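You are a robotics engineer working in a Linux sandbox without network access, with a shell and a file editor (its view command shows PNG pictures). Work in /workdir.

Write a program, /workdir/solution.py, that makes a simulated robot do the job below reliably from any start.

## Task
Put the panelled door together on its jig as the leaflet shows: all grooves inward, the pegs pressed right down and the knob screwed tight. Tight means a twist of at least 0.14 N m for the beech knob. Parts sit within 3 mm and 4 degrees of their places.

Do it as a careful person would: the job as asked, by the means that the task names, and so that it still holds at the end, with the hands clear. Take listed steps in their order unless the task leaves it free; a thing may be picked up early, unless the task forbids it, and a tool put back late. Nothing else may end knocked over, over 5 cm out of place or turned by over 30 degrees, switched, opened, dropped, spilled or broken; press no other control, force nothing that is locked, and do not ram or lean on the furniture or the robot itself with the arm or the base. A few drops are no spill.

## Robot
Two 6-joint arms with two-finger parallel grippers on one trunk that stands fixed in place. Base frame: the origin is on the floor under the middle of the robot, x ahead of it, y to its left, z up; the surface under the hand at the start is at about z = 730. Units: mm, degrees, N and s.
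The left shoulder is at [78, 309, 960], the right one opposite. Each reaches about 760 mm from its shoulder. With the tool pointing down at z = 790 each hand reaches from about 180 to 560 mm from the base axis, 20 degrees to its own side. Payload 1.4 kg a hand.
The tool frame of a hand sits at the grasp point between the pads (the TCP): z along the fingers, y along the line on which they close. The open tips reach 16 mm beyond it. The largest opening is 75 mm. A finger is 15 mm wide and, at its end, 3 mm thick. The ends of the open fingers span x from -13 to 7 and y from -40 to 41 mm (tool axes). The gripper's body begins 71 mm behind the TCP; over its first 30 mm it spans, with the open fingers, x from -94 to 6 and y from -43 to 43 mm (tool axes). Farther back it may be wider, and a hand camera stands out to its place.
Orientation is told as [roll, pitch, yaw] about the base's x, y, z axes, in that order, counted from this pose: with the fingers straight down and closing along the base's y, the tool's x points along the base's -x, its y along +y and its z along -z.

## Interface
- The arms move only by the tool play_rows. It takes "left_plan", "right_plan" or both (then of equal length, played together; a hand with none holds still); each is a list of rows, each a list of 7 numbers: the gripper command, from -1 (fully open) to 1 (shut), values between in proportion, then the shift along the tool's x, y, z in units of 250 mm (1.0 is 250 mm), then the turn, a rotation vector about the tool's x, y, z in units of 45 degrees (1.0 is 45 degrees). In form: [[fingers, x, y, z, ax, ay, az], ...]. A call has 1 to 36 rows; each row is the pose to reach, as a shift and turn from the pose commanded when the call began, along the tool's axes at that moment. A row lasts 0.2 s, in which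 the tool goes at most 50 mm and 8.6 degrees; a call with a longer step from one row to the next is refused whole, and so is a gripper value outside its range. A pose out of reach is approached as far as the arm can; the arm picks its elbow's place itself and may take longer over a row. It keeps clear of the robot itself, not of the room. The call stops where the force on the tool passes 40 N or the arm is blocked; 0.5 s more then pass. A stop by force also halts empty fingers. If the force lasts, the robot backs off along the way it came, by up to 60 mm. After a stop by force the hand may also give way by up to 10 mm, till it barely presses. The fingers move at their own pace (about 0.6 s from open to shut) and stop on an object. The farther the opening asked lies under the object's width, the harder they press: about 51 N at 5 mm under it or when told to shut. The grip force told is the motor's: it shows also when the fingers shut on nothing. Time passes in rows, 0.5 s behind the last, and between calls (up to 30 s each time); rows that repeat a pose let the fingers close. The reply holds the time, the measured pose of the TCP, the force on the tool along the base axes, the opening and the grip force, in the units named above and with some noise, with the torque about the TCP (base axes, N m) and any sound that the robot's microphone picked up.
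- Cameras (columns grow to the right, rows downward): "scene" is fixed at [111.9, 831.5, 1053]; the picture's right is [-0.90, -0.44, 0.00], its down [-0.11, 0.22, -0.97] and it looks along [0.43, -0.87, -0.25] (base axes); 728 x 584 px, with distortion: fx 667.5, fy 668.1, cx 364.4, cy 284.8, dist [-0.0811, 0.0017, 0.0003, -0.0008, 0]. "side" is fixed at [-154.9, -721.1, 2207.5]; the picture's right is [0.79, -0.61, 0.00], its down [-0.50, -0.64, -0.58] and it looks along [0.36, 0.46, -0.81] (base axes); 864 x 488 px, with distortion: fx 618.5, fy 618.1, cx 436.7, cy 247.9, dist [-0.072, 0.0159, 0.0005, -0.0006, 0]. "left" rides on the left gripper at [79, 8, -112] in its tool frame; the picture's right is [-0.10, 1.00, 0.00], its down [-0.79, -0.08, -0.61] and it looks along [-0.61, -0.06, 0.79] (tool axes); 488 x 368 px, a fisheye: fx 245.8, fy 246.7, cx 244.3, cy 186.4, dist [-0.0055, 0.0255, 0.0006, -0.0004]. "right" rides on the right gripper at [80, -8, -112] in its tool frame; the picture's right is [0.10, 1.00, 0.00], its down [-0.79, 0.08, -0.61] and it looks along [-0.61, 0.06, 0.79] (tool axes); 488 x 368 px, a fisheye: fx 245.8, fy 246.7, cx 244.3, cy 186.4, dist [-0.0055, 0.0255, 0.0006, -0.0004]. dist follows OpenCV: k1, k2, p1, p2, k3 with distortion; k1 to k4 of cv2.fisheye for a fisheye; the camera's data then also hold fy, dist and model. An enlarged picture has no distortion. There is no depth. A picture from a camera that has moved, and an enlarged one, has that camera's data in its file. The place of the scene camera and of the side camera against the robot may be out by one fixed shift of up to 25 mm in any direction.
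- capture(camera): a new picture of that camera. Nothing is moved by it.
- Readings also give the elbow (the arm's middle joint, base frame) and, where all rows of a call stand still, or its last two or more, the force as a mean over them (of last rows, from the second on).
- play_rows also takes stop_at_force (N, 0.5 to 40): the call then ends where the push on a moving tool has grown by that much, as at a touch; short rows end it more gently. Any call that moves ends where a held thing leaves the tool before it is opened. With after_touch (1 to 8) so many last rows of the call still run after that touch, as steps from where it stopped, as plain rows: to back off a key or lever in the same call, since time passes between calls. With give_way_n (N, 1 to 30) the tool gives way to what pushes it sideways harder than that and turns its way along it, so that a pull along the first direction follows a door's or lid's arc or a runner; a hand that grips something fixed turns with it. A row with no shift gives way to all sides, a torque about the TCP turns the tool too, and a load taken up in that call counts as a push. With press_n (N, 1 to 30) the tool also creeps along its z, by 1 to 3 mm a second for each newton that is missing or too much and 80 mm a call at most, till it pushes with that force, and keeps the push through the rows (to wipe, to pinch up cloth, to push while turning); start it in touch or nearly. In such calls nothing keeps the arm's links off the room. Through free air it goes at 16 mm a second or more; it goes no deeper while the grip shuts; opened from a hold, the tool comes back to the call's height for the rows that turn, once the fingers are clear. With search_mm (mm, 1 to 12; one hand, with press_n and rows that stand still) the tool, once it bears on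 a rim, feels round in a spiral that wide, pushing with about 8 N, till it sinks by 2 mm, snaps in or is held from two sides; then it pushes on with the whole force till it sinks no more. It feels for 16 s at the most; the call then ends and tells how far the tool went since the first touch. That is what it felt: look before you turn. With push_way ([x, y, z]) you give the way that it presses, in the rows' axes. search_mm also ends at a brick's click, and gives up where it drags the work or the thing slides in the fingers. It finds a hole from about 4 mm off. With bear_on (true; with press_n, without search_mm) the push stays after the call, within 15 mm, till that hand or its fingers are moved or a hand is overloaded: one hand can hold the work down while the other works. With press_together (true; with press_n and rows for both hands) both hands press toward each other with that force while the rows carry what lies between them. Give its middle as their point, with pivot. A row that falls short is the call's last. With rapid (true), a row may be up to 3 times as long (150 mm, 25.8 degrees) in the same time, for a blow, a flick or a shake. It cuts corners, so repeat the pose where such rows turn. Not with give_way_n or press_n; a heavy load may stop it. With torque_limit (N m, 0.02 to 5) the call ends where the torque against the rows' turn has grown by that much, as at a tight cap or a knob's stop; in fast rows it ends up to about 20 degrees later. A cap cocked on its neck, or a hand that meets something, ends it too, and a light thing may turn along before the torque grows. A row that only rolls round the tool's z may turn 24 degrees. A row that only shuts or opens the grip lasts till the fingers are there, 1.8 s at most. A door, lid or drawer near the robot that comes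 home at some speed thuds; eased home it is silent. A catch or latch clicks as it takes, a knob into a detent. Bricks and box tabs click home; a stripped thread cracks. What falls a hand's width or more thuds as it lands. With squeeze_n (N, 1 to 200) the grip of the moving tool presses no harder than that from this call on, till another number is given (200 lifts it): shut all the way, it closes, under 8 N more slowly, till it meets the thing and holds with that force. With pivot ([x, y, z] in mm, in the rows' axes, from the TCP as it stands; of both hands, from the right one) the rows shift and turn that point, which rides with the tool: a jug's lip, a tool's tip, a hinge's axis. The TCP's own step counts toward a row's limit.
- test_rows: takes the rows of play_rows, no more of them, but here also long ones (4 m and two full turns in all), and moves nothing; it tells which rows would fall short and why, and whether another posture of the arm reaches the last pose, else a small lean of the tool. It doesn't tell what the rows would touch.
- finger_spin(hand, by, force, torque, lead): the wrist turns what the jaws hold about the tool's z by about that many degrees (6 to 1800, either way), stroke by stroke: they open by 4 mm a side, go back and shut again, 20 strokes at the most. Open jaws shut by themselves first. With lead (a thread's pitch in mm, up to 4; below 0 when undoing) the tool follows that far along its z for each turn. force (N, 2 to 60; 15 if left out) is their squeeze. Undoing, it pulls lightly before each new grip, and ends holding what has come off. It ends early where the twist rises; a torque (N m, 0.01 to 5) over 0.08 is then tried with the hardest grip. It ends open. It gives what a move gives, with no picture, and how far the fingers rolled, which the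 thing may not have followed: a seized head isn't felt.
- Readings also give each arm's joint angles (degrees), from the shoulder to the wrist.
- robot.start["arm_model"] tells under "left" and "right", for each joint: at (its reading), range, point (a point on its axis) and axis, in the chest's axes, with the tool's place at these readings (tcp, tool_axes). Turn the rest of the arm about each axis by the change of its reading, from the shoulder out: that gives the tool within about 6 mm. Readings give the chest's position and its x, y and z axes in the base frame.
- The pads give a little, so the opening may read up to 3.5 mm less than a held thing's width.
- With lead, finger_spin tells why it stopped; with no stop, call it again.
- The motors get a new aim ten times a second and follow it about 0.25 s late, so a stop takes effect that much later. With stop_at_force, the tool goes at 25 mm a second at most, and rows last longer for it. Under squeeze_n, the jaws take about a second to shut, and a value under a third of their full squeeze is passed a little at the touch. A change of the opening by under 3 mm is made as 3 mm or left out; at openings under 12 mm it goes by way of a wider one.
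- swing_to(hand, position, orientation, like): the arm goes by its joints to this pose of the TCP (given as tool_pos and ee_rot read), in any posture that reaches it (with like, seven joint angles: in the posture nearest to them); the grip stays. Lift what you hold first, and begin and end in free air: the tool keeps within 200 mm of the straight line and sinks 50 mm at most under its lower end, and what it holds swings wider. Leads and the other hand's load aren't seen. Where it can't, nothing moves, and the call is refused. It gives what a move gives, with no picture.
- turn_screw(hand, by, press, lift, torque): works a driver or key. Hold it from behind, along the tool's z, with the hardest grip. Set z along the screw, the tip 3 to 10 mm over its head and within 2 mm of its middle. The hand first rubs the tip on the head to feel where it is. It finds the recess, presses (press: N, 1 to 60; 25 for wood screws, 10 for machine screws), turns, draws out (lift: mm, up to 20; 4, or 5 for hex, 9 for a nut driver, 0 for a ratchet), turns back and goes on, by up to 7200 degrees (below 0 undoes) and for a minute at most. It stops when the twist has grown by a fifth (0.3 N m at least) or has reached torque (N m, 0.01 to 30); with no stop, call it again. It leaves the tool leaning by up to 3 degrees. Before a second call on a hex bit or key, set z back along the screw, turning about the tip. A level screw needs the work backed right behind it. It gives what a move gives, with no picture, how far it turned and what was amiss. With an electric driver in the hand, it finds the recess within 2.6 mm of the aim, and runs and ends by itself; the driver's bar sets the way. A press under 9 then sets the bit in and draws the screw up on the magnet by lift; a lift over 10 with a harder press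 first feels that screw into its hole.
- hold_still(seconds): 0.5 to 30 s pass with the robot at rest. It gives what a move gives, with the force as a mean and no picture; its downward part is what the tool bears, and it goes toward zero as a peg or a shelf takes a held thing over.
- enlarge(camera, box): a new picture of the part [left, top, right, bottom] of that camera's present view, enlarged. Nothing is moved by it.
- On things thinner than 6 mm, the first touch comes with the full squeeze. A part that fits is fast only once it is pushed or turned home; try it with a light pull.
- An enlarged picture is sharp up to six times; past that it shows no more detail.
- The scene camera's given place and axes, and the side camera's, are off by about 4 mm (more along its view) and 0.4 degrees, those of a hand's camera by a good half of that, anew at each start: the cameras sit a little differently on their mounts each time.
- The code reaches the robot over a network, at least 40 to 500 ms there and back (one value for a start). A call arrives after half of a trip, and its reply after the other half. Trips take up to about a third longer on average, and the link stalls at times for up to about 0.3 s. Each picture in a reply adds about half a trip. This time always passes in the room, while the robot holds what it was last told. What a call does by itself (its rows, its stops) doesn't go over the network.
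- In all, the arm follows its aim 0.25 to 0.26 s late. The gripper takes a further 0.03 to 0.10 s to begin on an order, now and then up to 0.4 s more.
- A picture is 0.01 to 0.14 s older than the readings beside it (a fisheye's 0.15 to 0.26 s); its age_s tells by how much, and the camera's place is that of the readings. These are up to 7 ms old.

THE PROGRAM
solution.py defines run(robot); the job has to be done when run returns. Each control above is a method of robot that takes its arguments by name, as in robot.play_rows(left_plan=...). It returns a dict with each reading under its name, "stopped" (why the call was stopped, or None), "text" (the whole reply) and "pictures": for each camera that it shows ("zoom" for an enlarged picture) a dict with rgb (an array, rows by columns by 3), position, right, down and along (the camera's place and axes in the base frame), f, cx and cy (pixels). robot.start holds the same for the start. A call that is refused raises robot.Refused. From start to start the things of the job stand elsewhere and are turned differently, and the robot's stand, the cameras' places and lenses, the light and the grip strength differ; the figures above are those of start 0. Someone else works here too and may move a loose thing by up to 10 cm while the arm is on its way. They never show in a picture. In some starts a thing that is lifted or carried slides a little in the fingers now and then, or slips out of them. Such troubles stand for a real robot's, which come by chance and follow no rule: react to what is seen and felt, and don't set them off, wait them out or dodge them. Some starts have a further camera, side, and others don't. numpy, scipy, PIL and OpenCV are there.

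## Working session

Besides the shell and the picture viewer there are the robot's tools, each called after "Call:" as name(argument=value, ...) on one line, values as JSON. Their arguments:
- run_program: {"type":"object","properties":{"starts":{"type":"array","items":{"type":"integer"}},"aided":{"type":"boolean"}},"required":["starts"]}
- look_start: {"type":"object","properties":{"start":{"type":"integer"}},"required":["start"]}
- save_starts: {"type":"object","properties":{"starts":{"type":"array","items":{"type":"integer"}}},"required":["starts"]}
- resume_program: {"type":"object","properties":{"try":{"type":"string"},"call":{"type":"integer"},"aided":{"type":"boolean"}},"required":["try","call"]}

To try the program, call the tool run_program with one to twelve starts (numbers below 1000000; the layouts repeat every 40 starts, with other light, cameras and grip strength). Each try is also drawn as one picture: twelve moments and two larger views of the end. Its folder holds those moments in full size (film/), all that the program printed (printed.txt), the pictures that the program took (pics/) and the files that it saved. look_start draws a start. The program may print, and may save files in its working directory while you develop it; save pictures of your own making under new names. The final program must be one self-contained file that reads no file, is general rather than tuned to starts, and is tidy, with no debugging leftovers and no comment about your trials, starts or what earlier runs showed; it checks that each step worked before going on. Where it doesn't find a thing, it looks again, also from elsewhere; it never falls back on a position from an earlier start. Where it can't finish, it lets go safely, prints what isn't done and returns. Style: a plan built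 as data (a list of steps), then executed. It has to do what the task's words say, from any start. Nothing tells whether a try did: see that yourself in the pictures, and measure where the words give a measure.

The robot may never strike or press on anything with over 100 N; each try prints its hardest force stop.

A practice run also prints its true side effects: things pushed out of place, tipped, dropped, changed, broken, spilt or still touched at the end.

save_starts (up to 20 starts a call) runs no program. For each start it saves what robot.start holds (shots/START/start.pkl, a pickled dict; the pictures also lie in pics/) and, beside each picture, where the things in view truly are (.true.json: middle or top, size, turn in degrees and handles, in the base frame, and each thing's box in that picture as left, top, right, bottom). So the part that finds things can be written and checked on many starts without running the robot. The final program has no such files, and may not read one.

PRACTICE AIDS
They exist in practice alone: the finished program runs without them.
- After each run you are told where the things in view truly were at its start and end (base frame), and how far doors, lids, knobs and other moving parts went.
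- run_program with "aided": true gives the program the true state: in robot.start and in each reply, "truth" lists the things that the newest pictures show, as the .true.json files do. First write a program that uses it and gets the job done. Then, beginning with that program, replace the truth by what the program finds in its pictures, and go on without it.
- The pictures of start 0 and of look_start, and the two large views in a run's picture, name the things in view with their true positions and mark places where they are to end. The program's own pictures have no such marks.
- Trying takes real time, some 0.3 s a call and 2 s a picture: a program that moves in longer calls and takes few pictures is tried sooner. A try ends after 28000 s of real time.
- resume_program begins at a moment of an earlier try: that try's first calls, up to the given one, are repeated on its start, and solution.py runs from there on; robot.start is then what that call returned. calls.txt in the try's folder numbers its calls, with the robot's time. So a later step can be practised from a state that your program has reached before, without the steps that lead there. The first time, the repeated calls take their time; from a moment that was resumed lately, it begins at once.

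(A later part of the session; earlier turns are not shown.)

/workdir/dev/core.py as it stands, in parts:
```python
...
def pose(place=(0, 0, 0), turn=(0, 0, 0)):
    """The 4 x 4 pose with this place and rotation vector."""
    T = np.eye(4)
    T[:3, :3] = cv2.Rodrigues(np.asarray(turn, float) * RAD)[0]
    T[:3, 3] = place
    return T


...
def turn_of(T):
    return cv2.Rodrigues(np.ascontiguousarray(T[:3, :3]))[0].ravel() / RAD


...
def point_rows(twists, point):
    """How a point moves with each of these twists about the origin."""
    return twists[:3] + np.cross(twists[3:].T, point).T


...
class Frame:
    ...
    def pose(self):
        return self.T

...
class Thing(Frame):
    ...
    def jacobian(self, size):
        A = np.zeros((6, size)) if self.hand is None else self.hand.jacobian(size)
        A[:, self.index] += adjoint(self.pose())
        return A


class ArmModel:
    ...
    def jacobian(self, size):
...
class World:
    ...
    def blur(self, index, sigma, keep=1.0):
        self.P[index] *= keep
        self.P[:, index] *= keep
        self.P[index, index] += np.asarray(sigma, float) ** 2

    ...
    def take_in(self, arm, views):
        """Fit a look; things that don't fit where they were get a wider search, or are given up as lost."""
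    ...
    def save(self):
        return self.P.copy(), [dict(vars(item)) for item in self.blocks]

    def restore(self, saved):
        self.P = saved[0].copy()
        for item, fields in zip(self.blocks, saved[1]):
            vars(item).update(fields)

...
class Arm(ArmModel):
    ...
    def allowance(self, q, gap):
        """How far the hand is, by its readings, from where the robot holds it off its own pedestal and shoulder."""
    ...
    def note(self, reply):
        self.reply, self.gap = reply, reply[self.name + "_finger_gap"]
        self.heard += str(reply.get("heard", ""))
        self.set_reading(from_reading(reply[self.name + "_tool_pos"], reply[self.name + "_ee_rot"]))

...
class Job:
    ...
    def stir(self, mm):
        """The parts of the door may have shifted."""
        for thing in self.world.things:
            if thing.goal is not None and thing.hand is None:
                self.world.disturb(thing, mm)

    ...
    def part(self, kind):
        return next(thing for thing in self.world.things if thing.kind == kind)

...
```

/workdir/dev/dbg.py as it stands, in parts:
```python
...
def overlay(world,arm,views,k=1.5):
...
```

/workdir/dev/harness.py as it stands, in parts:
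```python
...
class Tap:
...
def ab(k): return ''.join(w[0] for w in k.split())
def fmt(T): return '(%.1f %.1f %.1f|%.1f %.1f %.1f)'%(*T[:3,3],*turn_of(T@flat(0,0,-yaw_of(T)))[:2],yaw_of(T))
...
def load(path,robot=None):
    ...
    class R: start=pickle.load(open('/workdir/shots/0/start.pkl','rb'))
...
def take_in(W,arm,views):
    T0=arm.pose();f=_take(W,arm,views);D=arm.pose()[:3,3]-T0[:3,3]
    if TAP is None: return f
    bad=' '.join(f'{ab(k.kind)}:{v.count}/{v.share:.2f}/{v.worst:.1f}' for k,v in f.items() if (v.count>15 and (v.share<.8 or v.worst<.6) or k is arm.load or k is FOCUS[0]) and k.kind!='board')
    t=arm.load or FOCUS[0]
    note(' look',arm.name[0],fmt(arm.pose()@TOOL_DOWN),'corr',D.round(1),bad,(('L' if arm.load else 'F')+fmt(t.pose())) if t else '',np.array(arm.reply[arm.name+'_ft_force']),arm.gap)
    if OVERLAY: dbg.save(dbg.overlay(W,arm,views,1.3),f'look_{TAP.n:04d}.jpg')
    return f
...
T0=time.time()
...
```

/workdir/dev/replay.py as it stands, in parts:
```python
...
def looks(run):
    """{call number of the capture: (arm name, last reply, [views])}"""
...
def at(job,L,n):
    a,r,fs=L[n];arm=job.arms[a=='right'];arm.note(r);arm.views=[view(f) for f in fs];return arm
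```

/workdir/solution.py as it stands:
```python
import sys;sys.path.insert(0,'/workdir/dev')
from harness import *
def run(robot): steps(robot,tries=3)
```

```bash
cd /workdir; grep -l "finger_spin" runs/*/calls.txt; grep -l "torque_limit" runs/*/calls.txt runs/*/solution.py 2>/dev/null; ls runs/044_start167 | grep -v "look_\|snap_"; cat > /tmp/kn.py <<'E'
import pickle,sys,glob,numpy as np
for f in sorted(glob.glob('/workdir/runs/*/log.pkl')):
    try: L=pickle.load(open(f,'rb'))
    except Exception: continue
    out=[];on=False;tot=0
    for i,(n,k,kw,r) in enumerate(L):
        if k=='play_rows' and kw.get('squeeze_n') in (15,23,30,37,44,46) and i+1<len(L):
            a='left' if 'left_plan' in kw else 'right'
            if abs(r[a+'_finger_gap']-29)>2: continue
            r2=L[i+1][3]
            if a+'_moment' not in r2: continue
            d=(r[a+'_ee_rot'][2]-r2[a+'_ee_rot'][2])%360;tot+=d
            w=np.linalg.norm(np.subtract(r[a+'_tool_pos'],r2[a+'_tool_pos'])[:2])
            out.append(f"{kw['squeeze_n']}:{tot:.0f}/{r2[a+'_moment'][2]:.2f}/{w:.0f}")
    if len(out)>5: print(f.split('/')[3],len(out),' '.join(out[-6:]))
E
python3 /tmp/kn.py
```

```text
runs/035_start8/calls.txt
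calls.txt
film
film.png
log.pkl
pics
printed.txt
solution.py
trace.txtTraceback (most recent call last):
  File "/tmp/kn.py", line 6, in <module>
    for i,(n,k,kw,r) in enumerate(L):
          ^^^^^^^^^^
ValueError: not enough values to unpack (expected 4, got 3)
```

```bash
cd /workdir; sed -i 's/    out=\[\];on=False;tot=0/    if not L or len(L[0])!=4: continue\n    out=[];on=False;tot=0/' /tmp/kn.py; python3 /tmp/kn.py; grep -n "finger_spin" runs/035_start8/calls.txt | cut -c1-200; python3 - <<'E'
import pickle
L=pickle.load(open('/workdir/runs/035_start8/log.pkl','rb'))
for n,k,kw,r in L:
    if k=='finger_spin': print(n,kw,r['text'][:500].replace('\n',' | '))
E
```

```text
719:719 1483.2 s finger_spin
721:721 1552.5 s finger_spin
723:723 1554.7 s finger_spin
719 {'hand': 'right', 'by': 720, 'lead': 1, 'torque': 0.2} time: 1483.2 | left_tool_pos: [279.7, 421.8, 1000.3] | left_ee_rot: [2.3, -0.9, -1.3] | left_ft_force: [-0.4, 0.3, -0.2] | left_mean force: [0.05, -0.08, 0.06] | left_moment: [-0.01, -0.04, -0.02] | left_finger_gap: 29.7 | left_gripper_force: 0.0 | left_joint angles: [-23.6, 2.3, 0.0, 97.5, 78.4, 91.7, -25.0] | left_elbow: [88.1, 311.9, 1224.1] | right_tool_pos: [336.7, 63.5, 812.7] | right_ee_rot: [-2.1, 0.8, -16.3] | right_ft_force: [1.0, 0.8, 2.2] | right_mean force: [0.87, 0.3, 1.86] | right_moment: [-0.02, 0.02, -0.02
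721 {'hand': 'right', 'by': 720, 'lead': 1, 'torque': 0.2} time: 1552.5 | left_tool_pos: [279.5, 422.1, 1000.3] | left_ee_rot: [2.3, -0.9, -1.2] | left_ft_force: [0.2, 0.2, 0.8] | left_mean force: [-0.1, -0.02, -0.06] | left_moment: [0.02, -0.04, 0.02] | left_finger_gap: 29.7 | left_gripper_force: 0.0 | left_joint angles: [-23.7, 2.3, 0.0, 97.5, 78.4, 91.7, -25.0] | left_elbow: [88.1, 311.9, 1224.1] | right_tool_pos: [337.0, 63.6, 818.1] | right_ee_rot: [0.5, 0.3, 121.8] | right_ft_force: [-0.2, 1.0, 0.5] | right_mean force: [-0.14, -0.06, 0.04] | right_moment: [0.02, 0.0, 0.02] | r
723 {'hand': 'right', 'by': 720, 'lead': 1, 'torque': 0.2} time: 1554.7 | left_tool_pos: [279.5, 422.1, 1000.3] | left_ee_rot: [2.3, -0.9, -1.2] | left_ft_force: [0.3, -0.1, 0.4] | left_mean force: [-0.01, 0.0, -0.01] | left_moment: [0.0, 0.0, -0.02] | left_finger_gap: 29.7 | left_gripper_force: 0.0 | left_joint angles: [-23.7, 2.3, 0.0, 97.5, 78.4, 91.7, -25.0] | left_elbow: [88.1, 311.9, 1224.1] | right_tool_pos: [337.0, 63.6, 818.1] | right_ee_rot: [0.5, 0.3, 121.8] | right_ft_force: [0.3, 0.2, 0.1] | right_mean force: [0.11, -0.04, 0.06] | right_moment: [0.01, -0.02, 0.01] | rigTraceback (most recent call last):
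  File "/tmp/kn.py", line 8, in <module>
    if k=='play_rows' and kw.get('squeeze_n') in (15,23,30,37,44,46) and i+1<len(L):
       ^^^^^^^^^^^^^^
ValueError: The truth value of an array with more than one element is ambiguous. Use a.any() or a.all()
```

```bash
cd /workdir; sed -i "s/if k=='play_rows' and/if isinstance(k,str) and k=='play_rows' and/" /tmp/kn.py; python3 /tmp/kn.py; python3 - <<'E'
import pickle
L=pickle.load(open('/workdir/runs/035_start8/log.pkl','rb'))
for n,k,kw,r in L:
    if k=='finger_spin': print(n,{a:b for a,b in r.items() if not a.startswith(('left','right','chest','text'))}, r['right_finger_gap'])
E
```

```text
037_start8 17 15:1686/0.02/4 15:1836/0.04/4 15:1986/0.04/4 15:2136/0.05/3 15:2285/0.12/4 30:2323/0.33/9
038_start42 18 15:1945/0.03/8 15:2094/0.01/7 15:2243/0.15/8 15:2392/0.10/8 15:2541/0.06/8 15:2691/0.08/8
040_start43 17 15:1795/0.01/4 15:1945/0.03/4 15:2094/-0.01/3 15:2243/0.18/3 15:2392/0.17/3 15:2540/0.16/4
041_start125 21 15:1824/0.05/2 15:1944/-0.01/2 15:2064/0.06/2 15:2182/0.22/2 23:2210/0.14/6 30:2238/0.27/3
041_start49 17 15:1798/0.05/5 15:1948/0.02/6 15:2097/0.01/3 15:2246/0.15/3 23:2275/0.17/5 30:2301/0.46/4
041_start52 16 15:1647/0.03/2 15:1797/0.01/2 15:1947/0.03/2 15:2096/0.02/2 15:2245/0.19/2 23:2273/0.30/3
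041_start60 18 15:1952/0.01/8 15:2102/0.01/9 15:2252/0.17/9 23:2281/0.11/7 30:2309/0.18/6 37:2338/0.22/5
041_start82 17 15:1796/0.04/8 15:1946/0.00/8 15:2095/-0.02/7 15:2244/0.14/8 23:2273/0.17/4 30:2301/0.21/3
044_start160 17 15:1795/0.03/4 15:1945/-0.02/4 15:2095/0.00/4 15:2244/0.18/4 23:2273/0.11/5 30:2301/0.29/4
044_start167 17 15:1797/0.04/4 15:1946/0.02/3 15:2096/-0.03/3 15:2247/0.01/20 15:2398/0.01/20 15:2495/-0.03/22
044_start170 17 23:1677/0.07/1 30:1706/-0.02/1 15:1856/-0.01/7 15:2006/0.03/6 15:2155/0.09/5 23:2183/0.28/3
044_start174 19 15:1977/-0.01/2 15:2127/0.02/2 15:2276/0.09/2 23:2304/0.15/6 30:2334/0.07/6 37:2362/0.26/5
044_start181 18 15:1947/-0.03/6 15:2097/-0.02/5 15:2246/0.07/5 23:2276/0.00/8 15:2426/0.01/21 15:2576/0.01/18
719 {'stopped': 'the grip shut on nothing', 'time': 1483.2, 'fingers rolled': 210.0, 'strokes': 2} 13.6
721 {'stopped': 'the grip shut on nothing', 'time': 1552.5, 'fingers rolled': 32.0, 'strokes': 2} 0.0
723 {'stopped': 'the jaws are shut, and hold nothing', 'time': 1554.7, 'fingers rolled': 0.0, 'strokes': 0} 0.0
```

```bash
cd /workdir; for r in runs/04[0-4]_*; do s=${r##*start}; l=$((s%40)); grep -A1 "> pick knob stile" $r/trace.txt | head -2 | tr '\n' ' ' | sed "s/.*pick knob stile/${r#runs/} L$l/; s/\[[0-9]* [0-9]*s\]  look//" | cut -c1-175; [ -n "$(grep '> pick knob stile' $r/trace.txt)" ] && echo "   n=$(grep -c '> pick knob stile' $r/trace.txt)"; done | paste - - | cut -c1-190
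```

```text
040_start43 L3 right off26 tilt-24  r (144.4 25.7 63.0|20.9 -11.9 60.2) corr [-0.8  0.6  0.5] ks:56/1.00/1.0 lm:20/0.50/0.0 sm:50/0.74/0.5 F(147.0 0.0 0.0|0.0 0.0 90.0) [-0.7 	   n=1
040_start85 L5 right off26 tilt-8  r (146.3 28.9 66.1|2.3 -8.1 15.1) corr [-0.3  0.7  1.4] ks:126/1.00/1.0 F(147.0 -0.0 -0.0|0.0 0.0 89.9) [-0.2  0.9 -0.4] 26.0 	   n=1
041_start101 L21 left off26 tilt-8  l (146.2 25.1 65.0|-2.1 -8.2 -15.6) corr [-0.1 -0.6  0.6] ks:126/1.00/1.0 lm:32/0.47/0.0 F(146.6 -0.0 0.0|0.0 0.0 90.0) [-0.6 -0.4  0.1] 26	   n=3
041_start125 L5 right off26 tilt-8  r (143.5 30.1 63.8|2.4 -8.0 15.4) corr [-0.4  1.2  1.6] ks:126/1.00/1.0 sm:18/0.67/0.0 F(146.9 -0.2 -0.0|0.0 0.0 89.9) [-2.4 -1.2 -0.1] 26.	   n=2
041_start49 L9 left off26 tilt16  l (141.3 25.3 57.3|11.9 -10.8 -134.7) corr [-2.6  1.7 -1.3] ks:165/0.87/0.8 F(147.0 -0.1 -0.0|0.0 0.0 90.0) [-2.2  0.8 -0.1] 26.0 	   n=1
041_start50 L10 left off26 tilt0  l (146.2 27.7 62.4|-0.0 -0.1 75.0) corr [0.4 0.6 1.3] ks:27/1.00/1.0 er:85/0.85/0.4 lm:29/0.59/0.2 F(146.9 0.1 0.0|0.0 0.0 90.0) [-1.2  0.2  	   n=1
041_start51 L11 left off26 tilt-24  l (146.2 28.4 65.7|-12.3 -21.4 -29.9) corr [0.2 1.3 0.9] ks:118/1.00/1.0 lm:43/0.44/0.0 F(147.0 0.0 0.0|0.0 0.0 90.0) [ 2.5 -0.2  0.1] 26.0	   n=3
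041_start52 L12 left off26 tilt8  l (146.3 24.1 63.4|5.4 -6.0 -135.0) corr [-0.1 -0.7  0.2] ks:165/0.99/1.0 F(147.0 0.1 -0.0|0.0 0.0 90.0) [-0.3  0.   0.9] 26.0 	   n=1
041_start56 L16 right off26 tilt-24  r (142.7 25.7 64.2|20.6 -11.6 60.3) corr [-2.2  0.6 -1.3] ks:56/1.00/1.0 lm:20/0.50/0.0 sm:48/0.77/0.6 F(147.0 -0.0 -0.0|0.0 0.0 90.0) [-0	   n=3
041_start60 L20 left off26 tilt0  l (147.9 25.7 62.8|-0.3 -0.4 -119.5) corr [0.3 0.2 0.6] ks:110/0.97/0.9 F(147.0 0.0 -0.0|0.0 0.0 90.0) [ 0.6 -0.2  0.6] 26.0 	   n=3
041_start82 L2 left off26 tilt-32  l (142.1 24.6 65.5|-8.4 -31.0 -15.5) corr [-0.6 -0.9  0.1] hs:68/0.68/0.2 ks:112/1.00/1.0 F(146.7 0.1 -0.0|0.0 0.0 89.9) [-2.9  0.7  0.4] 26	   n=3
043_start125 L5 right off26 tilt-8  r (148.4 26.6 62.7|-2.0 -8.3 -15.0) corr [ 0.7 -0.3  1.4] ks:126/1.00/1.0 er:19/0.79/0.7 F(146.9 0.0 -0.0|0.0 0.0 90.0) [ 0.  -0.3  0.6] 26	   n=1
044_start160 L0 left off26 tilt-32  l (142.7 22.0 65.6|-8.6 -31.4 -15.5) corr [-0.6 -1.3  0.1] hs:87/0.70/0.3 ks:112/1.00/1.0 F(147.0 -0.4 0.0|0.0 0.0 90.0) [-0.8  0.6 -0.2] 2	   n=1
044_start167 L7 left off26 tilt-40  l (145.7 29.1 67.5|-20.0 -35.3 -29.7) corr [0.7 0.6 1.1] hs:34/0.88/0.6 ks:109/1.00/1.0 F(147.1 -0.7 0.0|0.0 0.0 90.1) [-1.9  1.   0.3] 26.	   n=2
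044_start169 L9 left off26 tilt-24  l (147.2 27.8 67.5|-17.4 -17.7 -44.7) corr [0.2 0.6 0.7] ks:93/1.00/1.0 lm:83/0.58/0.1 F(146.8 -0.1 -0.0|0.0 0.0 90.0) [ 0.4 -0.1  0.6] 25.	   n=1
044_start170 L10 left off26 tilt0  l (149.5 30.3 62.8|-0.1 -0.4 75.2) corr [0.2 1.3 0.1] ks:30/1.00/1.0 F(147.0 -0.4 0.0|0.0 0.0 90.1) [ 0.5  0.4 -0.3] 26.0 	   n=1
044_start171 L11 left off26 tilt-24  l (141.5 30.3 56.7|-11.6 -20.2 -29.7) corr [-0.7  0.8 -0.4] ks:117/1.00/1.0 F(146.9 -0.3 -0.0|0.0 0.0 89.9) [ 1.6 -0.2 -0.1] 26.1 	   n=2
044_start174 L14 left off26 tilt8  l (144.8 26.9 61.9|5.6 -5.8 -135.1) corr [-0.   0.5  0.1] ks:166/0.97/0.9 F(147.2 0.1 0.0|0.0 0.0 90.1) [-1.5  0.7  0. ] 26.0 	   n=1
044_start179 L19 left off26 tilt-32  l (141.3 22.8 60.1|-16.5 -27.5 -30.3) corr [-4.7 -3.6 -4.5] ks:112/0.78/0.2 lm:17/0.18/0.0 F(146.0 1.0 0.0|0.0 0.0 90.1) [ 1.  -0.6  0. ] 	   n=3
044_start180 L20 left off26 tilt8  l (146.0 -29.4 61.2|3.8 -7.1 -149.4) corr [ 0.2 -0.1 -0.1] ks:185/0.79/0.6 F(147.2 -0.6 0.0|0.0 0.0 -90.0) [ 1.  -0.8  0.1] 26.0 	   n=24
044_start181 L21 left off26 tilt-8  l (146.7 25.8 64.1|-2.0 -8.0 -15.1) corr [-0.1 -0.7  0.3] ks:126/1.00/1.0 lm:34/0.47/0.0 F(146.9 0.2 0.0|0.0 0.0 90.0) [-0.9  0.3 -0.2] 26.	   n=1
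```

```bash
cd /workdir; sed -n '/===== 11/,$p' runs/044_start179/trace.txt | cut -c1-170 | head -24; cat dev/replay.py; cat /tmp/t9.py | head -30
```

```text
[452 1246s] ===== 11 knob stile
[452 1246s] > push end rail at[-91.5 142. ] by[ 0. -2.]
[456 1261s]  look l (-87.5 172.6 43.3|-0.1 -0.3 0.4) corr [1.1 0.4 0.2] er:44/1.00/1.0 F(-12.4 141.1 -0.0|0.0 0.0 179.6) [-1.2 -0.4  0.5] 0.0
[464 1280s]  look l (-89.9 169.9 45.5|1.2 0.4 0.2) corr [-0.4 -0.3 -0.1] er:42/0.98/0.9 F(-11.7 140.0 -0.0|0.0 0.0 179.8) [ 0.6  0.3 -0.4] 0.0
[464 1280s] < push True
[464 1280s] > push middle rail at[-90.8  27.6] by[ 0.  -1.6]
[467 1289s]  look l (-89.6 54.4 43.9|-0.2 -0.2 -89.9) corr [-0.1  0.6 -0.1] mr:48/1.00/1.0 lm:21/0.67/0.4 sp:22/0.77/0.8 F(-11.9 27.2 0.0|0.0 0.0 -0.2) [-0.1  0.  -0.2] 0
[474 1305s]  look l (-90.9 52.6 46.5|1.0 0.0 -90.1) corr [-0.9 -0.8 -0.6] mr:48/0.94/0.9 lm:18/0.61/0.2 F(-11.7 27.1 0.0|0.0 0.0 0.2) [ 0.5 -0.3 -0.4] 0.0
[474 1305s] < push True
[474 1305s] > pick knob stile left off26 tilt-32
[477 1314s]  look l (141.3 22.8 60.1|-16.5 -27.5 -30.3) corr [-4.7 -3.6 -4.5] ks:112/0.78/0.2 lm:17/0.18/0.0 F(146.0 1.0 0.0|0.0 0.0 90.1) [ 1.  -0.6  0. ] 26.0
[483 1331s] < pick False
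[483 1331s] > pick knob stile left off26 tilt-32
[486 1336s]  look l (140.6 29.2 54.0|-15.7 -27.2 -29.6) corr [-0.3 -0.3 -1.4] ks:112/0.79/0.3 F(145.8 1.6 0.0|0.0 0.0 89.9) [-0.2  0.8 -0.1] 26.0
[492 1353s] < pick False
[492 1353s] > pick knob stile left off26 tilt-32
[495 1358s]  look l (141.6 27.1 64.8|-16.4 -27.7 -30.1) corr [-0.9 -1.1 -0.7] ks:112/0.79/0.2 lm:27/0.15/0.0 F(148.0 3.1 0.0|0.0 0.0 90.2) [-1.5  1.2  0.9] 26.0
[500 1374s] < pick True
[501 1374s]  look l (143.4 30.6 65.1|-15.7 -27.6 -29.6) corr [-1.7  0.2 -2.4] ks:106/0.33/0.2 L(149.0 -0.8 31.0|1.0 0.2 91.1) [ 0.3 -0.2 -1.2] 4.6
[501 1374s]  look l (143.5 30.0 64.8|-15.7 -27.7 -29.6) corr [-1.6 -0.3 -2.7] ks:128/0.14/0.0 L(149.3 0.4 33.1|4.0 -0.5 86.2) [ 0.3 -0.2 -1.2] 4.6
[501 1374s]  look l (143.6 30.0 64.7|-15.7 -27.7 -29.6) corr [-1.5 -0.4 -2.7] ks:105/0.73/0.0 L(148.2 1.1 16.3|0.6 -5.0 90.4) [ 0.3 -0.2 -1.2] 4.6
[503 1381s]  look l (-120.5 30.0 62.4|-16.1 -23.4 -29.2) corr [ 0.1 -0.4  0.3] ks:155/0.54/0.1 mr:52/0.67/0.0 er:34/0.68/0.6 er:42/0.64/0.0 L(-119.7 1.1 15.8|-0.3 -3.3 89
[503 1381s]  look l (-120.5 30.0 62.4|-16.1 -23.4 -29.2) corr [ 0.1 -0.4  0.2] ks:143/0.63/0.1 mr:55/0.64/0.0 er:37/0.62/0.0 er:45/0.60/0.0 L(-120.3 2.1 13.9|-4.9 0.4 85.
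[503 1381s]  look l (-120.5 30.0 62.4|-16.1 -23.4 -29.2) corr [ 0.1 -0.4  0.2] ks:145/0.61/0.1 mr:55/0.64/0.0 er:39/0.59/0.0 er:45/0.60/0.0 L(-120.0 1.4 13.4|-5.1 0.7 85.
"""Offline: views and readings of a logged run."""
import glob,os,json,pickle
from harness import *
from PIL import Image
def looks(run):
    """{call number of the capture: (arm name, last reply, [views])}"""
    log=pickle.load(open(f'/workdir/runs/{run}/log.pkl','rb'))
    fs=sorted([f for f in glob.glob(f'/workdir/runs/{run}/pics/*.json') if not os.path.basename(f).startswith('000') and not f.endswith('true.json')],key=lambda f:int(os.path.basename(f).split('_')[0]))
    caps=[];last=None
    for n,k,kw,r in log:
        if 'left_tool_pos' in r: last=r
        if k in('capture','enlarge'): caps.append((n,k,kw['camera'],last))
    out={}
    for f,(n,k,a,r) in zip(fs[len(fs)-len(caps):],caps):
        if k=='capture': cur=out[n]=(a,r,[f])
        else: cur[2].append(f)
    return out
def view(f):
    j=json.load(open(f));j['rgb']=np.array(Image.open(f[:-5]+'.png').convert('RGB'));return View(j)
def at(job,L,n):
    a,r,fs=L[n];arm=job.arms[a=='right'];arm.note(r);arm.views=[view(f) for f in fs];return arm
import sys,time;sys.path.insert(0,'/workdir/dev')
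from core import *
import pickle,dbg
np.set_printoptions(precision=1,suppress=True,linewidth=170)
class R: start=pickle.load(open(f'/workdir/shots/0/start.pkl','rb'))
def make(bx,by):
    job=Job(R);W=job.world;W.base.T=inv(flat(bx,by,0,750))
    W.things=W.things[:3]
    for k,x,y,yaw in dbg.LAYOUT:
        if k!="hinge stile": W.add_thing(k,flat(x,y,yaw),1)
    for x,y in PEG_RACK: W.add_thing('peg',flat(x,y,0,2),1)
    return job
S=[('middle rail',[flat(-43,26),flat(-11,26)],flat(-12,26)),('end rail',[flat(-43,-140),flat(-11,-140)],flat(-12,-140)),('end rail',[flat(-43,140,180),flat(-11,140,180)],flat(-12,140,180))]
for k,x0,x1,x2 in (('panel',-105,10,26.5),('muntin',-92,-27,-12),('panel',-105,-67,-50.5)):
    S+=[(f'{n} {k}',[flat(x0,y,90),flat(x1,y,90)],flat(x2,y,90)) for n,y in (('short',82),('long',-56))]
S+=[('knob stile',[flat(-124,0,90),flat(-93,0,90)],flat(-93,0,90))]
S+=[('peg',[flat(x,y,0,22),flat(x,y,0,5)],flat(x,y,0,0)) for x,y in ((-90,138),(66,138),(-90,-138),(66,-138))]
S+=[('knob',[flat(-93,26,0,34),flat(-93,26,0,20)],flat(-93,26,0,20))]
if __name__=='__main__':
  for a in sys.argv[1:]:
    bx,by=map(int,a.split(','));job=make(bx,by);print('==',bx,by)
    for kind,st,goal in S:
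        t0=time.time();out=''
        c=[t for t in job.world.things if t.kind==kind and t.goal is None]
        plans=[plan_grasp(job.arms,t,st) for t in c];i=int(np.argmin([p[0] for p in plans]));p=plans[i];t=c[i]
        for n in range(3):
            if p[1] is None: out+=' NONE';break
            g=p[1];pc=g.pick_cost(g.arm.obstacles(t));out+=f' [{p[0]:.1f} {g.arm.name[0]} yaw{yaw_of(g.tool(pc[1])@TOOL_DOWN):.0f} off{g.offset:.0f} tilt{g.tilt} lean{pc[2]:.0f}]'
            if p[2] is None: break
            t.T=p[2];out+=f' via {t.T[:2,3]}{yaw_of(t.T):.0f}';p=plan_grasp(job.arms,t,st)
```

```bash
cd /workdir/dev; cat > /tmp/t20.py <<'E'
import sys;sys.path.insert(0,'/workdir/dev')
from replay import *
run='044_start179';L=looks(run);job=load(f'/workdir/runs/{run}/snap_452.pkl');W=job.world
def rep(f): return ' '.join(f'{ab(k.kind)}:{v.count}/{v.share:.2f}/{v.worst:.1f}' for k,v in f.items() if v.count>10)+f' total {sum(v.score for v in f.values()):.0f}'
for n in sorted(L):
    if 452<n<477:
        arm=at(job,L,n);job.stir(1);W.take_in(arm,arm.views)
arm=at(job,L,477);print(arm.q,arm.errors)
A=arm.jacobian(len(W.P));R=point_rows(A,arm.pose()[:3,3]);print('sigma',np.sqrt(np.diag(R@W.P@R.T)),np.sqrt(np.diag(A@W.P@A.T))[3:]/RAD)
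s=W.save();T0=arm.pose()
for infl in (0,0.2,0.4,0.8):
  for rep_ in range(2):
    W.restore(s);W.blur(arm.index[18:24],np.full(6,infl));f=W.fit(arm,arm.views);print(infl,(arm.pose()-T0)[:3,3],turn_of(arm.pose()@inv(T0)),fmt(job.part('knob stile').T),rep(f))
dbg.save(dbg.overlay(W,arm,arm.views,2),'/tmp/s.png')
E
OMP_NUM_THREADS=1 python3 /tmp/t20.py
```

```text
[25.39 68.46 37.32 34.76 86.25 -5.64] [[ 0.46  0.6  -0.75  6.91  1.62  1.98]
 [-0.36  0.01 -0.53 -0.27 -0.34 -0.01]
 [ 0.   -0.05  0.22  0.33  0.04  0.  ]
 [ 0.01  0.01  0.01 -0.    0.    0.  ]
 [ 0.    0.    0.   -0.   -0.   -0.  ]]
sigma [1.14 1.38 1.84] [0.21 0.27 0.28]
0 [-4.83 -3.47 -4.15] [-0.12  0.8  -0.32] (146.8 -0.0 0.0|0.0 0.0 90.0) b:36/0.39/0.0 j:69/1.00/1.0 hs:26/0.96/0.8 ks:112/0.76/0.2 er:19/0.95/1.0 lm:19/0.16/0.0 total 120
0 [-4.84 -3.45 -4.15] [-0.12  0.8  -0.31] (146.8 -0.0 0.0|0.0 0.0 90.0) b:36/0.39/0.0 j:69/1.00/1.0 hs:26/0.96/0.8 ks:112/0.76/0.2 er:19/0.95/1.0 lm:19/0.16/0.0 total 120
0.2 [-4.81 -4.05 -4.31] [-0.16  0.76 -0.31] (146.8 -0.0 0.0|0.0 0.0 90.0) b:36/0.42/0.0 j:69/1.00/1.0 hs:26/0.96/0.8 ks:112/0.72/0.2 er:19/0.95/1.0 lm:18/0.17/0.0 total 114
0.2 [-4.81 -4.05 -4.31] [-0.16  0.76 -0.31] (146.8 -0.0 0.0|0.0 0.0 90.0) b:36/0.42/0.0 j:69/1.00/1.0 hs:26/0.96/0.8 ks:112/0.72/0.2 er:19/0.95/1.0 lm:18/0.17/0.0 total 114
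0.4 [-4.85 -4.33 -4.32] [-0.17  0.69 -0.31] (146.8 -0.0 0.0|0.0 0.0 90.0) b:35/0.43/0.0 j:68/1.00/1.0 hs:26/0.92/0.8 ks:112/0.74/0.2 er:18/0.94/1.0 lm:16/0.25/0.2 total 122
0.4 [-4.86 -4.32 -4.31] [-0.17  0.69 -0.3 ] (146.8 -0.0 0.0|0.0 0.0 90.0) b:36/0.42/0.0 j:69/1.00/1.0 hs:26/0.96/0.8 ks:112/0.71/0.2 er:19/0.95/1.0 lm:19/0.16/0.0 total 110
0.8 [-6.59  1.67 -1.38] [ 0.13  0.95 -0.11] (146.9 -0.1 0.0|0.0 0.0 90.0) b:36/0.36/0.0 j:70/1.00/1.0 hs:26/1.00/1.0 ks:112/0.98/0.9 er:20/0.95/1.0 lm:32/0.41/0.1 total 192
0.8 [-6.58  1.68 -1.39] [ 0.13  0.95 -0.11] (146.9 -0.1 0.0|0.0 0.0 90.0) b:36/0.36/0.0 j:70/1.00/1.0 hs:26/0.96/0.8 ks:112/0.98/0.9 er:20/0.95/1.0 lm:32/0.41/0.1 total 189
```

```bash
cd /workdir; sed -n '/===== 8/,/===== 9/p' runs/044_start181/trace.txt | cut -c1-230 | sed 's/; the commanded.*//' | head -50
```

```text
[252 683s] ===== 8 short muntin
[252 683s] > push short muntin at[-138.3  270.2] by[-0. 45.]
[255 700s]  look l (-128.7 217.2 41.2|0.2 23.7 -0.2) corr [ 1.   0.  -0.2] sm:72/0.94/0.9 F(-138.3 270.3 0.0|0.0 0.0 90.0) [-0.5 -0.7  0.2] 0.0
[260 716s]  look l (-128.7 261.7 44.9|-0.1 23.9 0.5) corr [ 0.5  0.2 -0.5] sm:97/1.00/1.0 F(-145.2 314.5 0.0|0.0 0.0 94.9) [-0.5 -0.2  0.1] 0.0
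[260 716s] < push True
[260 716s] > pick short muntin left off17 tilt24
[263 730s]   !! left hand out of reach, approached as far as the arm can: row 3 (row 3: the arm would meet the robot's body; short by 9.0 mm and 0.0 degrees)
[264 730s]  look l (-146.5 335.8 127.9|-24.0 -2.1 94.8) corr [ 0.6 -0.2  0. ] sm:72/1.00/1.0 F(-145.2 314.5 0.0|0.0 0.0 94.9) [0.  1.1 0.6] 50.0
[266 734s]   !! left hand out of reach, approached as far as the arm can: row 1 (row 1: the arm would meet the robot's body; short by 3.0 mm and 0.0 degrees)
[268 736s]   !! left hand out of reach, approached as far as the arm can: row 1 (row 1: the arm would meet the robot's body; short by 35.0 mm and 1.0 degrees)
[270 738s]   !! left hand out of reach, approached as far as the arm can: row 1 (row 1: the arm would meet the robot's body; short by 25.0 mm and 1.0 degrees)
[274 744s]   !! left hand out of reach, approached as far as the arm can: row 1 (row 1: the arm would meet the robot's body; short by 8.0 mm and 0.0 degrees)
[274 744s] < pick False
[274 744s] > pick short muntin left off17 tilt24
[277 750s]   !! left hand out of reach, approached as far as the arm can: row 5 (row 5: the arm would meet the robot's body; short by 10.0 mm and 1.0 degrees)
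[278 750s]  look l (-147.4 335.5 124.1|-24.3 -1.8 94.8) corr [ 0.2 -0.1 -0. ] sm:72/1.00/1.0 F(-145.3 314.6 0.0|0.0 0.0 94.9) [ 0.  -1.2 -0.9] 49.6
[280 753s]   !! left hand out of reach, approached as far as the arm can: row 1 (row 1: the arm would meet the robot's body; short by 6.0 mm and 0.0 degrees)
[282 756s]   !! left hand out of reach, approached as far as the arm can: row 1 (row 1: the arm would meet the robot's body; short by 38.0 mm and 1.0 degrees)
[284 758s]   !! left hand out of reach, approached as far as the arm can: row 1 (row 1: the arm would meet the robot's body; short by 37.0 mm and 1.0 degrees)
[288 764s]   !! left hand out of reach, approached as far as the arm can: row 1 (row 1: the arm would meet the robot's body; short by 9.0 mm and 0.0 degrees)
[288 764s] < pick False
[288 764s] > pick short muntin left off17 tilt24
[291 769s]   !! left hand out of reach, approached as far as the arm can: row 4 (row 4: the arm would meet the robot's body; short by 8.0 mm and 1.0 degrees)
[292 769s]  look l (-146.7 337.4 123.2|-23.7 -2.1 94.9) corr [-0.1  0.1 -0.2] sm:72/1.00/1.0 F(-145.3 314.4 0.0|0.0 0.0 94.9) [ 1.   0.9 -0.7] 50.2
[294 772s]   !! left hand out of reach, approached as far as the arm can: row 1 (row 1: the arm would meet the robot's body; short by 5.0 mm and 0.0 degrees)
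[296 774s]   !! left hand out of reach, approached as far as the arm can: row 1 (row 1: the arm would meet the robot's body; short by 38.0 mm and 1.0 degrees)
[298 777s]   !! left hand out of reach, approached as far as the arm can: row 1 (row 1: the arm would meet the robot's body; short by 37.0 mm and 1.0 degrees)
[302 783s]   !! left hand out of reach, approached as far as the arm can: row 1 (row 1: the arm would meet the robot's body; short by 9.0 mm and 0.0 degrees)
[302 783s] < pick False
[302 783s] > pick short muntin left off17 tilt24
[305 789s]   !! left hand out of reach, approached as far as the arm can: row 4 (row 4: the arm would meet the robot's body; short by 10.0 mm and 0.0 degrees)
[306 789s]  look l (-147.3 336.0 125.3|-24.1 -1.9 94.9) corr [-0.   0.3 -0.1] sm:72/1.00/1.0 F(-145.2 314.8 0.0|0.0 0.0 94.8) [-0.6 -0.3 -0.2] 49.6
[308 792s]   !! left hand out of reach, approached as far as the arm can: row 1 (row 1: the arm would meet the robot's body; short by 4.0 mm and 0.0 degrees)
[310 794s]   !! left hand out of reach, approached as far as the arm can: row 1 (row 1: the arm would meet the robot's body; short by 37.0 mm and 1.0 degrees)
[312 797s]   !! left hand out of reach, approached as far as the arm can: row 1 (row 1: the arm would meet the robot's body; short by 38.0 mm and 1.0 degrees)
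[316 804s]   !! left hand out of reach, approached as far as the arm can: row 1 (row 1: the arm would meet the robot's body; short by 7.0 mm and 0.0 degrees)
[316 804s] < pick False
[316 804s] > pick short muntin left off17 tilt24
[319 810s]   !! left hand out of reach, approached as far as the arm can: row 4 (row 4: the arm would meet the robot's body; short by 8.0 mm and 1.0 degrees)
[320 810s]  look l (-146.6 337.8 124.6|-23.7 -2.1 94.8) corr [-0.   0.2  0. ] sm:72/1.00/1.0 F(-145.2 314.8 0.0|0.0 0.0 94.7) [-0.4  0.7 -0.1] 49.3
[322 813s]   !! left hand out of reach, approached as far as the arm can: row 1 (row 1: the arm would meet the robot's body; short by 3.0 mm and 0.0 degrees)
[324 815s]   !! left hand out of reach, approached as far as the arm can: row 1 (row 1: the arm would meet the robot's body; short by 23.0 mm and 1.0 degrees)
[326 817s]   !! left hand out of reach, approached as far as the arm can: row 1 (row 1: the arm would meet the robot's body; short by 18.0 mm and 1.0 degrees)
[330 824s]   !! left hand out of reach, approached as far as the arm can: row 1 (row 1: the arm would meet the robot's body; short by 7.0 mm and 0.0 degrees)
[330 824s] < pick False
[330 824s] > pick short muntin left off17 tilt24
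[333 830s]   !! left hand out of reach, approached as far as the arm can: row 6 (row 6: the arm would meet the robot's body; short by 10.0 mm and 1.0 degrees)
[334 830s]  look l (-147.0 336.1 124.8|-24.0 -1.9 94.9) corr [-0.1  0.2 -0. ] sm:72/1.00/1.0 F(-145.2 314.7 0.0|0.0 0.0 94.8) [0.1 0.6 0.1] 50.0
[336 834s]   !! left hand out of reach, approached as far as the arm can: row 1 (row 1: the arm would meet the robot's body; short by 5.0 mm and 0.0 degrees)
[338 836s]   !! left hand out of reach, approached as far as the arm can: row 1 (row 1: the arm would meet the robot's body; short by 36.0 mm and 1.0 degrees)
```

```bash
cd /workdir/dev; cat > /tmp/t21.py <<'E'
import sys;sys.path.insert(0,'/workdir/dev')
from replay import *
run='044_start181';job=load(f'/workdir/runs/{run}/snap_252.pkl');W=job.world
for n,k,kw,r in pickle.load(open(f'/workdir/runs/{run}/log.pkl','rb')):
    if 'out of reach' in r.get('text','') and n in (263,266,268,270,274,277,282) or (n>400 and 'out of reach' in r.get('text','') and n%3==0):
        arm=job.arms[0];arm.note(r);print(n,r['left_tool_pos'],r['left_ee_rot'],arm.gap,'%.1f'%arm.allowance(arm.q,arm.gap))
E
OMP_NUM_THREADS=1 python3 /tmp/t21.py; sed -n '/===== 8/,/===== 9/p' ../runs/044_start181/trace.txt | grep -v "out of reach\| look " | tail -12 | cut -c1-150
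```

```text
263 [175.7, 446.2, 874.0] [3.8, 20.2, 96.0] 50.0 7.0
266 [176.7, 447.6, 873.0] [3.5, 19.8, 95.9] 50.0 5.9
268 [177.2, 448.8, 871.8] [3.3, 19.5, 95.8] 50.0 4.9
270 [176.7, 449.3, 860.8] [3.4, 19.3, 95.8] 50.0 0.1
274 [176.0, 447.7, 859.4] [3.7, 19.6, 95.9] 49.6 -1.5
277 [174.7, 446.0, 870.3] [4.1, 20.4, 96.1] 49.6 3.4
282 [174.9, 445.9, 870.3] [4.1, 20.4, 96.1] 49.6 3.4
408 [176.2, 447.2, 871.7] [3.8, 19.8, 95.9] 50.0 4.7
414 [176.2, 447.2, 870.1] [3.7, 19.6, 95.9] 49.6 3.0
417 [175.5, 446.2, 872.4] [3.9, 20.0, 96.0] 49.6 5.4
420 [175.7, 446.9, 871.8] [3.8, 19.8, 96.0] 49.6 4.7
438 [176.9, 448.6, 871.3] [3.6, 19.5, 95.9] 49.3 4.5
450 [176.8, 447.9, 871.4] [3.6, 19.5, 95.9] 50.2 4.4
456 [176.9, 449.0, 868.7] [3.5, 19.1, 95.7] 50.0 2.4
459 [175.0, 445.6, 872.3] [4.1, 20.2, 96.0] 50.0 5.4
462 [175.1, 445.7, 872.3] [4.1, 20.1, 95.9] 50.0 5.4
[478 1049s] < pick True
[479 1049s] > put_down short muntin left off17 tilt24
[484 1066s] > release short muntin left off17 tilt24
[488 1072s] > pick short muntin left off0 tilt0
[494 1087s] < pick True
[499 1100s] > feed short muntin left off0 tilt0
[513 1131s] < feed True
[513 1131s] > release short muntin left off0 tilt0
[517 1137s] > push short muntin at[-32.3  81.8] by[20.8  0. ]
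[526 1158s] < push True
[526 1158s] DONE 8 short muntin (from 252) (-11.1 81.8 0.0|0.0 0.0 -90.1)
[526 1158s] ===== 9 second short panel
```

```bash
cd /workdir/dev; cat ../runs/044_start184/printed.txt | cut -c1-150; grep -n "lp:" ../runs/044_start184/trace.txt | tail -12 | sed 's/.*\(\[[0-9]* [0-9]*s\]\).*\(lp:[^ ]*\).*/\1 \2/' | tr '\n' ' '; sed -n '/^def expected_edges/,/^def finger_edges/p;/^def round_outline/,/^def expected/p' src/3_vision.py; sed -n '/^class Edges/,/^def picture_normals/p' src/3_vision.py; cat ed.py
```

```text
[369 926s] long muntin: no hand can take the long muntin to its place. Trying again.
[372 933s] long muntin: no hand can take the long muntin to its place. Trying again.
[372 933s] TROUBLE no hand can take the long muntin to its place
[372 933s] SNAP 
real 1319 s 0@0 1@0 2@14 3@60 4@104 5@146 6@199
[283 742s] lp:60/0.97/0.8 [285 746s] lp:57/0.93/0.8 [287 750s] lp:50/0.94/0.8 [289 754s] lp:43/0.95/0.9 [291 759s] lp:38/0.97/0.9 [293 763s] lp:40/0.97/0.9 [295 768s] lp:39/1.00/1.0 [297 771s] lp:37/0.95/0.9 [301 777s] lp:62/1.00/1.0 [304 782s] lp:49/0.98/0.9 [309 796s] lp:23/1.00/1.0 [340 864s] lp:31/0.74/0.7 def round_outline(shape, eye):
    """Points, directions and outward normals of the outline of a turned part seen from eye."""
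    axis = unit(np.array([0, 0, shape.height / 2]) - eye)
    a = unit(np.cross(axis, (0.6, 0.8, 0.01)))
    rays = shape.skin - eye
    plane = np.c_[rays @ a, rays @ np.cross(axis, a)] / (rays @ axis)[:, None]
    loop = shape.skin[cv2.convexHull((plane * 1000).astype(np.float32), returnPoints=False).ravel()]
    ways = np.roll(loop, -1, 0) - loop
    run = np.r_[0, np.cumsum(np.linalg.norm(ways, axis=1))]
    at = np.arange(0, run[-1], 2.0)
    k = np.searchsorted(run, at, "right") - 1
    at, k = (v[(loop[k, 2] > shape.waist) == (loop[k, 2] + ways[k, 2] > shape.waist)] for v in (at, k))
    points = loop[k] + unit(ways[k]) * (at - run[k])[:, None]
    outward = unit(np.cross(ways[k], points - eye))
    return points, unit(ways[k]), outward * np.sign((outward * (points - loop.mean(0))).sum(1))[:, None]


def expected_edges(view, things, wanted):
def expected_edges(view, things, wanted):
    edges = box_edges(view, things, wanted)
    for k, thing in enumerate(things):
        if thing in wanted and thing.shape.round:
            outline = round_outline(thing.shape, apply(inv(thing.pose()), view.camera[:3, 3]))
            lit = (outline[2][:, 2] < 0.1) | (thing.hand is None) | (thing.shape.tone == DARK)    # the hand shades the top
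            edges += marked_edges(view, things, thing, *(v[lit] for v in outline), thing.shape.tone, skip=k)
        elif thing in wanted and thing.shape.holes:
            points = np.concatenate([ring(r, z, 16, x, y) for x, y, z, r in thing.shape.holes])
            outward = np.tile(ring(1, 0), (len(thing.shape.holes), 1))
            edges += marked_edges(view, things, thing, points, np.cross((0, 0, 1), outward), outward, DARK)
    return edges


def finger_edges(view, things, hand):
class Edges:
    """Edge points of one body in one view, with picture normals that point from dark to light.

    Sharp points lie right against the dark; the others have a side face of unknown brightness beside them.
    """

    def __init__(self, view, body, points, normals, sharp):
        self.view, self.body, self.points, self.normals, self.sharp = view, body, points, normals, sharp
        self.found = self.strength = None

    def linearise(self):
        """Pixels, their change along the normals for a twist of the body, and pixels per mm."""
        world = apply(self.body.pose(), self.points)
        local = apply(inv(self.view.camera), world)
        px = self.view.project(local)
        slope = np.stack([((self.view.project(local + 0.01 * axis) - px) * self.normals).sum(1) / 0.01
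                          for axis in self.view.camera[:3, :3]], 1)
        return px, np.c_[slope, np.cross(world, slope)], np.linalg.norm(slope, axis=1)

    def search(self, reach):
        px = self.view.project(apply(inv(self.view.camera) @ self.body.pose(), self.points))
        steps, rise = self.view.edge_profiles(px, self.normals, reach)
        k = (rise * np.exp(-0.4 * (steps / reach) ** 2))[:, 1:-1].argmax(1) + 1
        before, peak, after = (rise[np.arange(len(k)), k + d] for d in (-1, 0, 1))
        offset = 0.25 * (before - after) / np.minimum(before - 2 * peak + after, -1e-6)
        self.found = (px * self.normals).sum(1) + steps[k] + offset.clip(-0.5, 0.5)
        self.strength = np.where(np.abs(offset) < 0.5, peak, 0)


def picture_normals(view, local, ways):
def sub(f,*pairs):
    p='/workdir/dev/src/'+f;import glob;p=glob.glob(p+'*')[0];s=open(p).read()
    for a,b in zip(pairs[::2],pairs[1::2]):
        assert s.count(a)==1,(s.count(a),a)
        s=s.replace(a,b)
    open(p,'w').write(s)
def between(f,a,b,new):
    import glob;p=glob.glob('/workdir/dev/src/'+f+'*')[0];s=open(p).read();assert s.count(a)==1,(s.count(a),a);i=s.index(a);j=s.index(b,i+len(a)) if b else len(s);open(p,'w').write(s[:i]+new+s[j:])
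```

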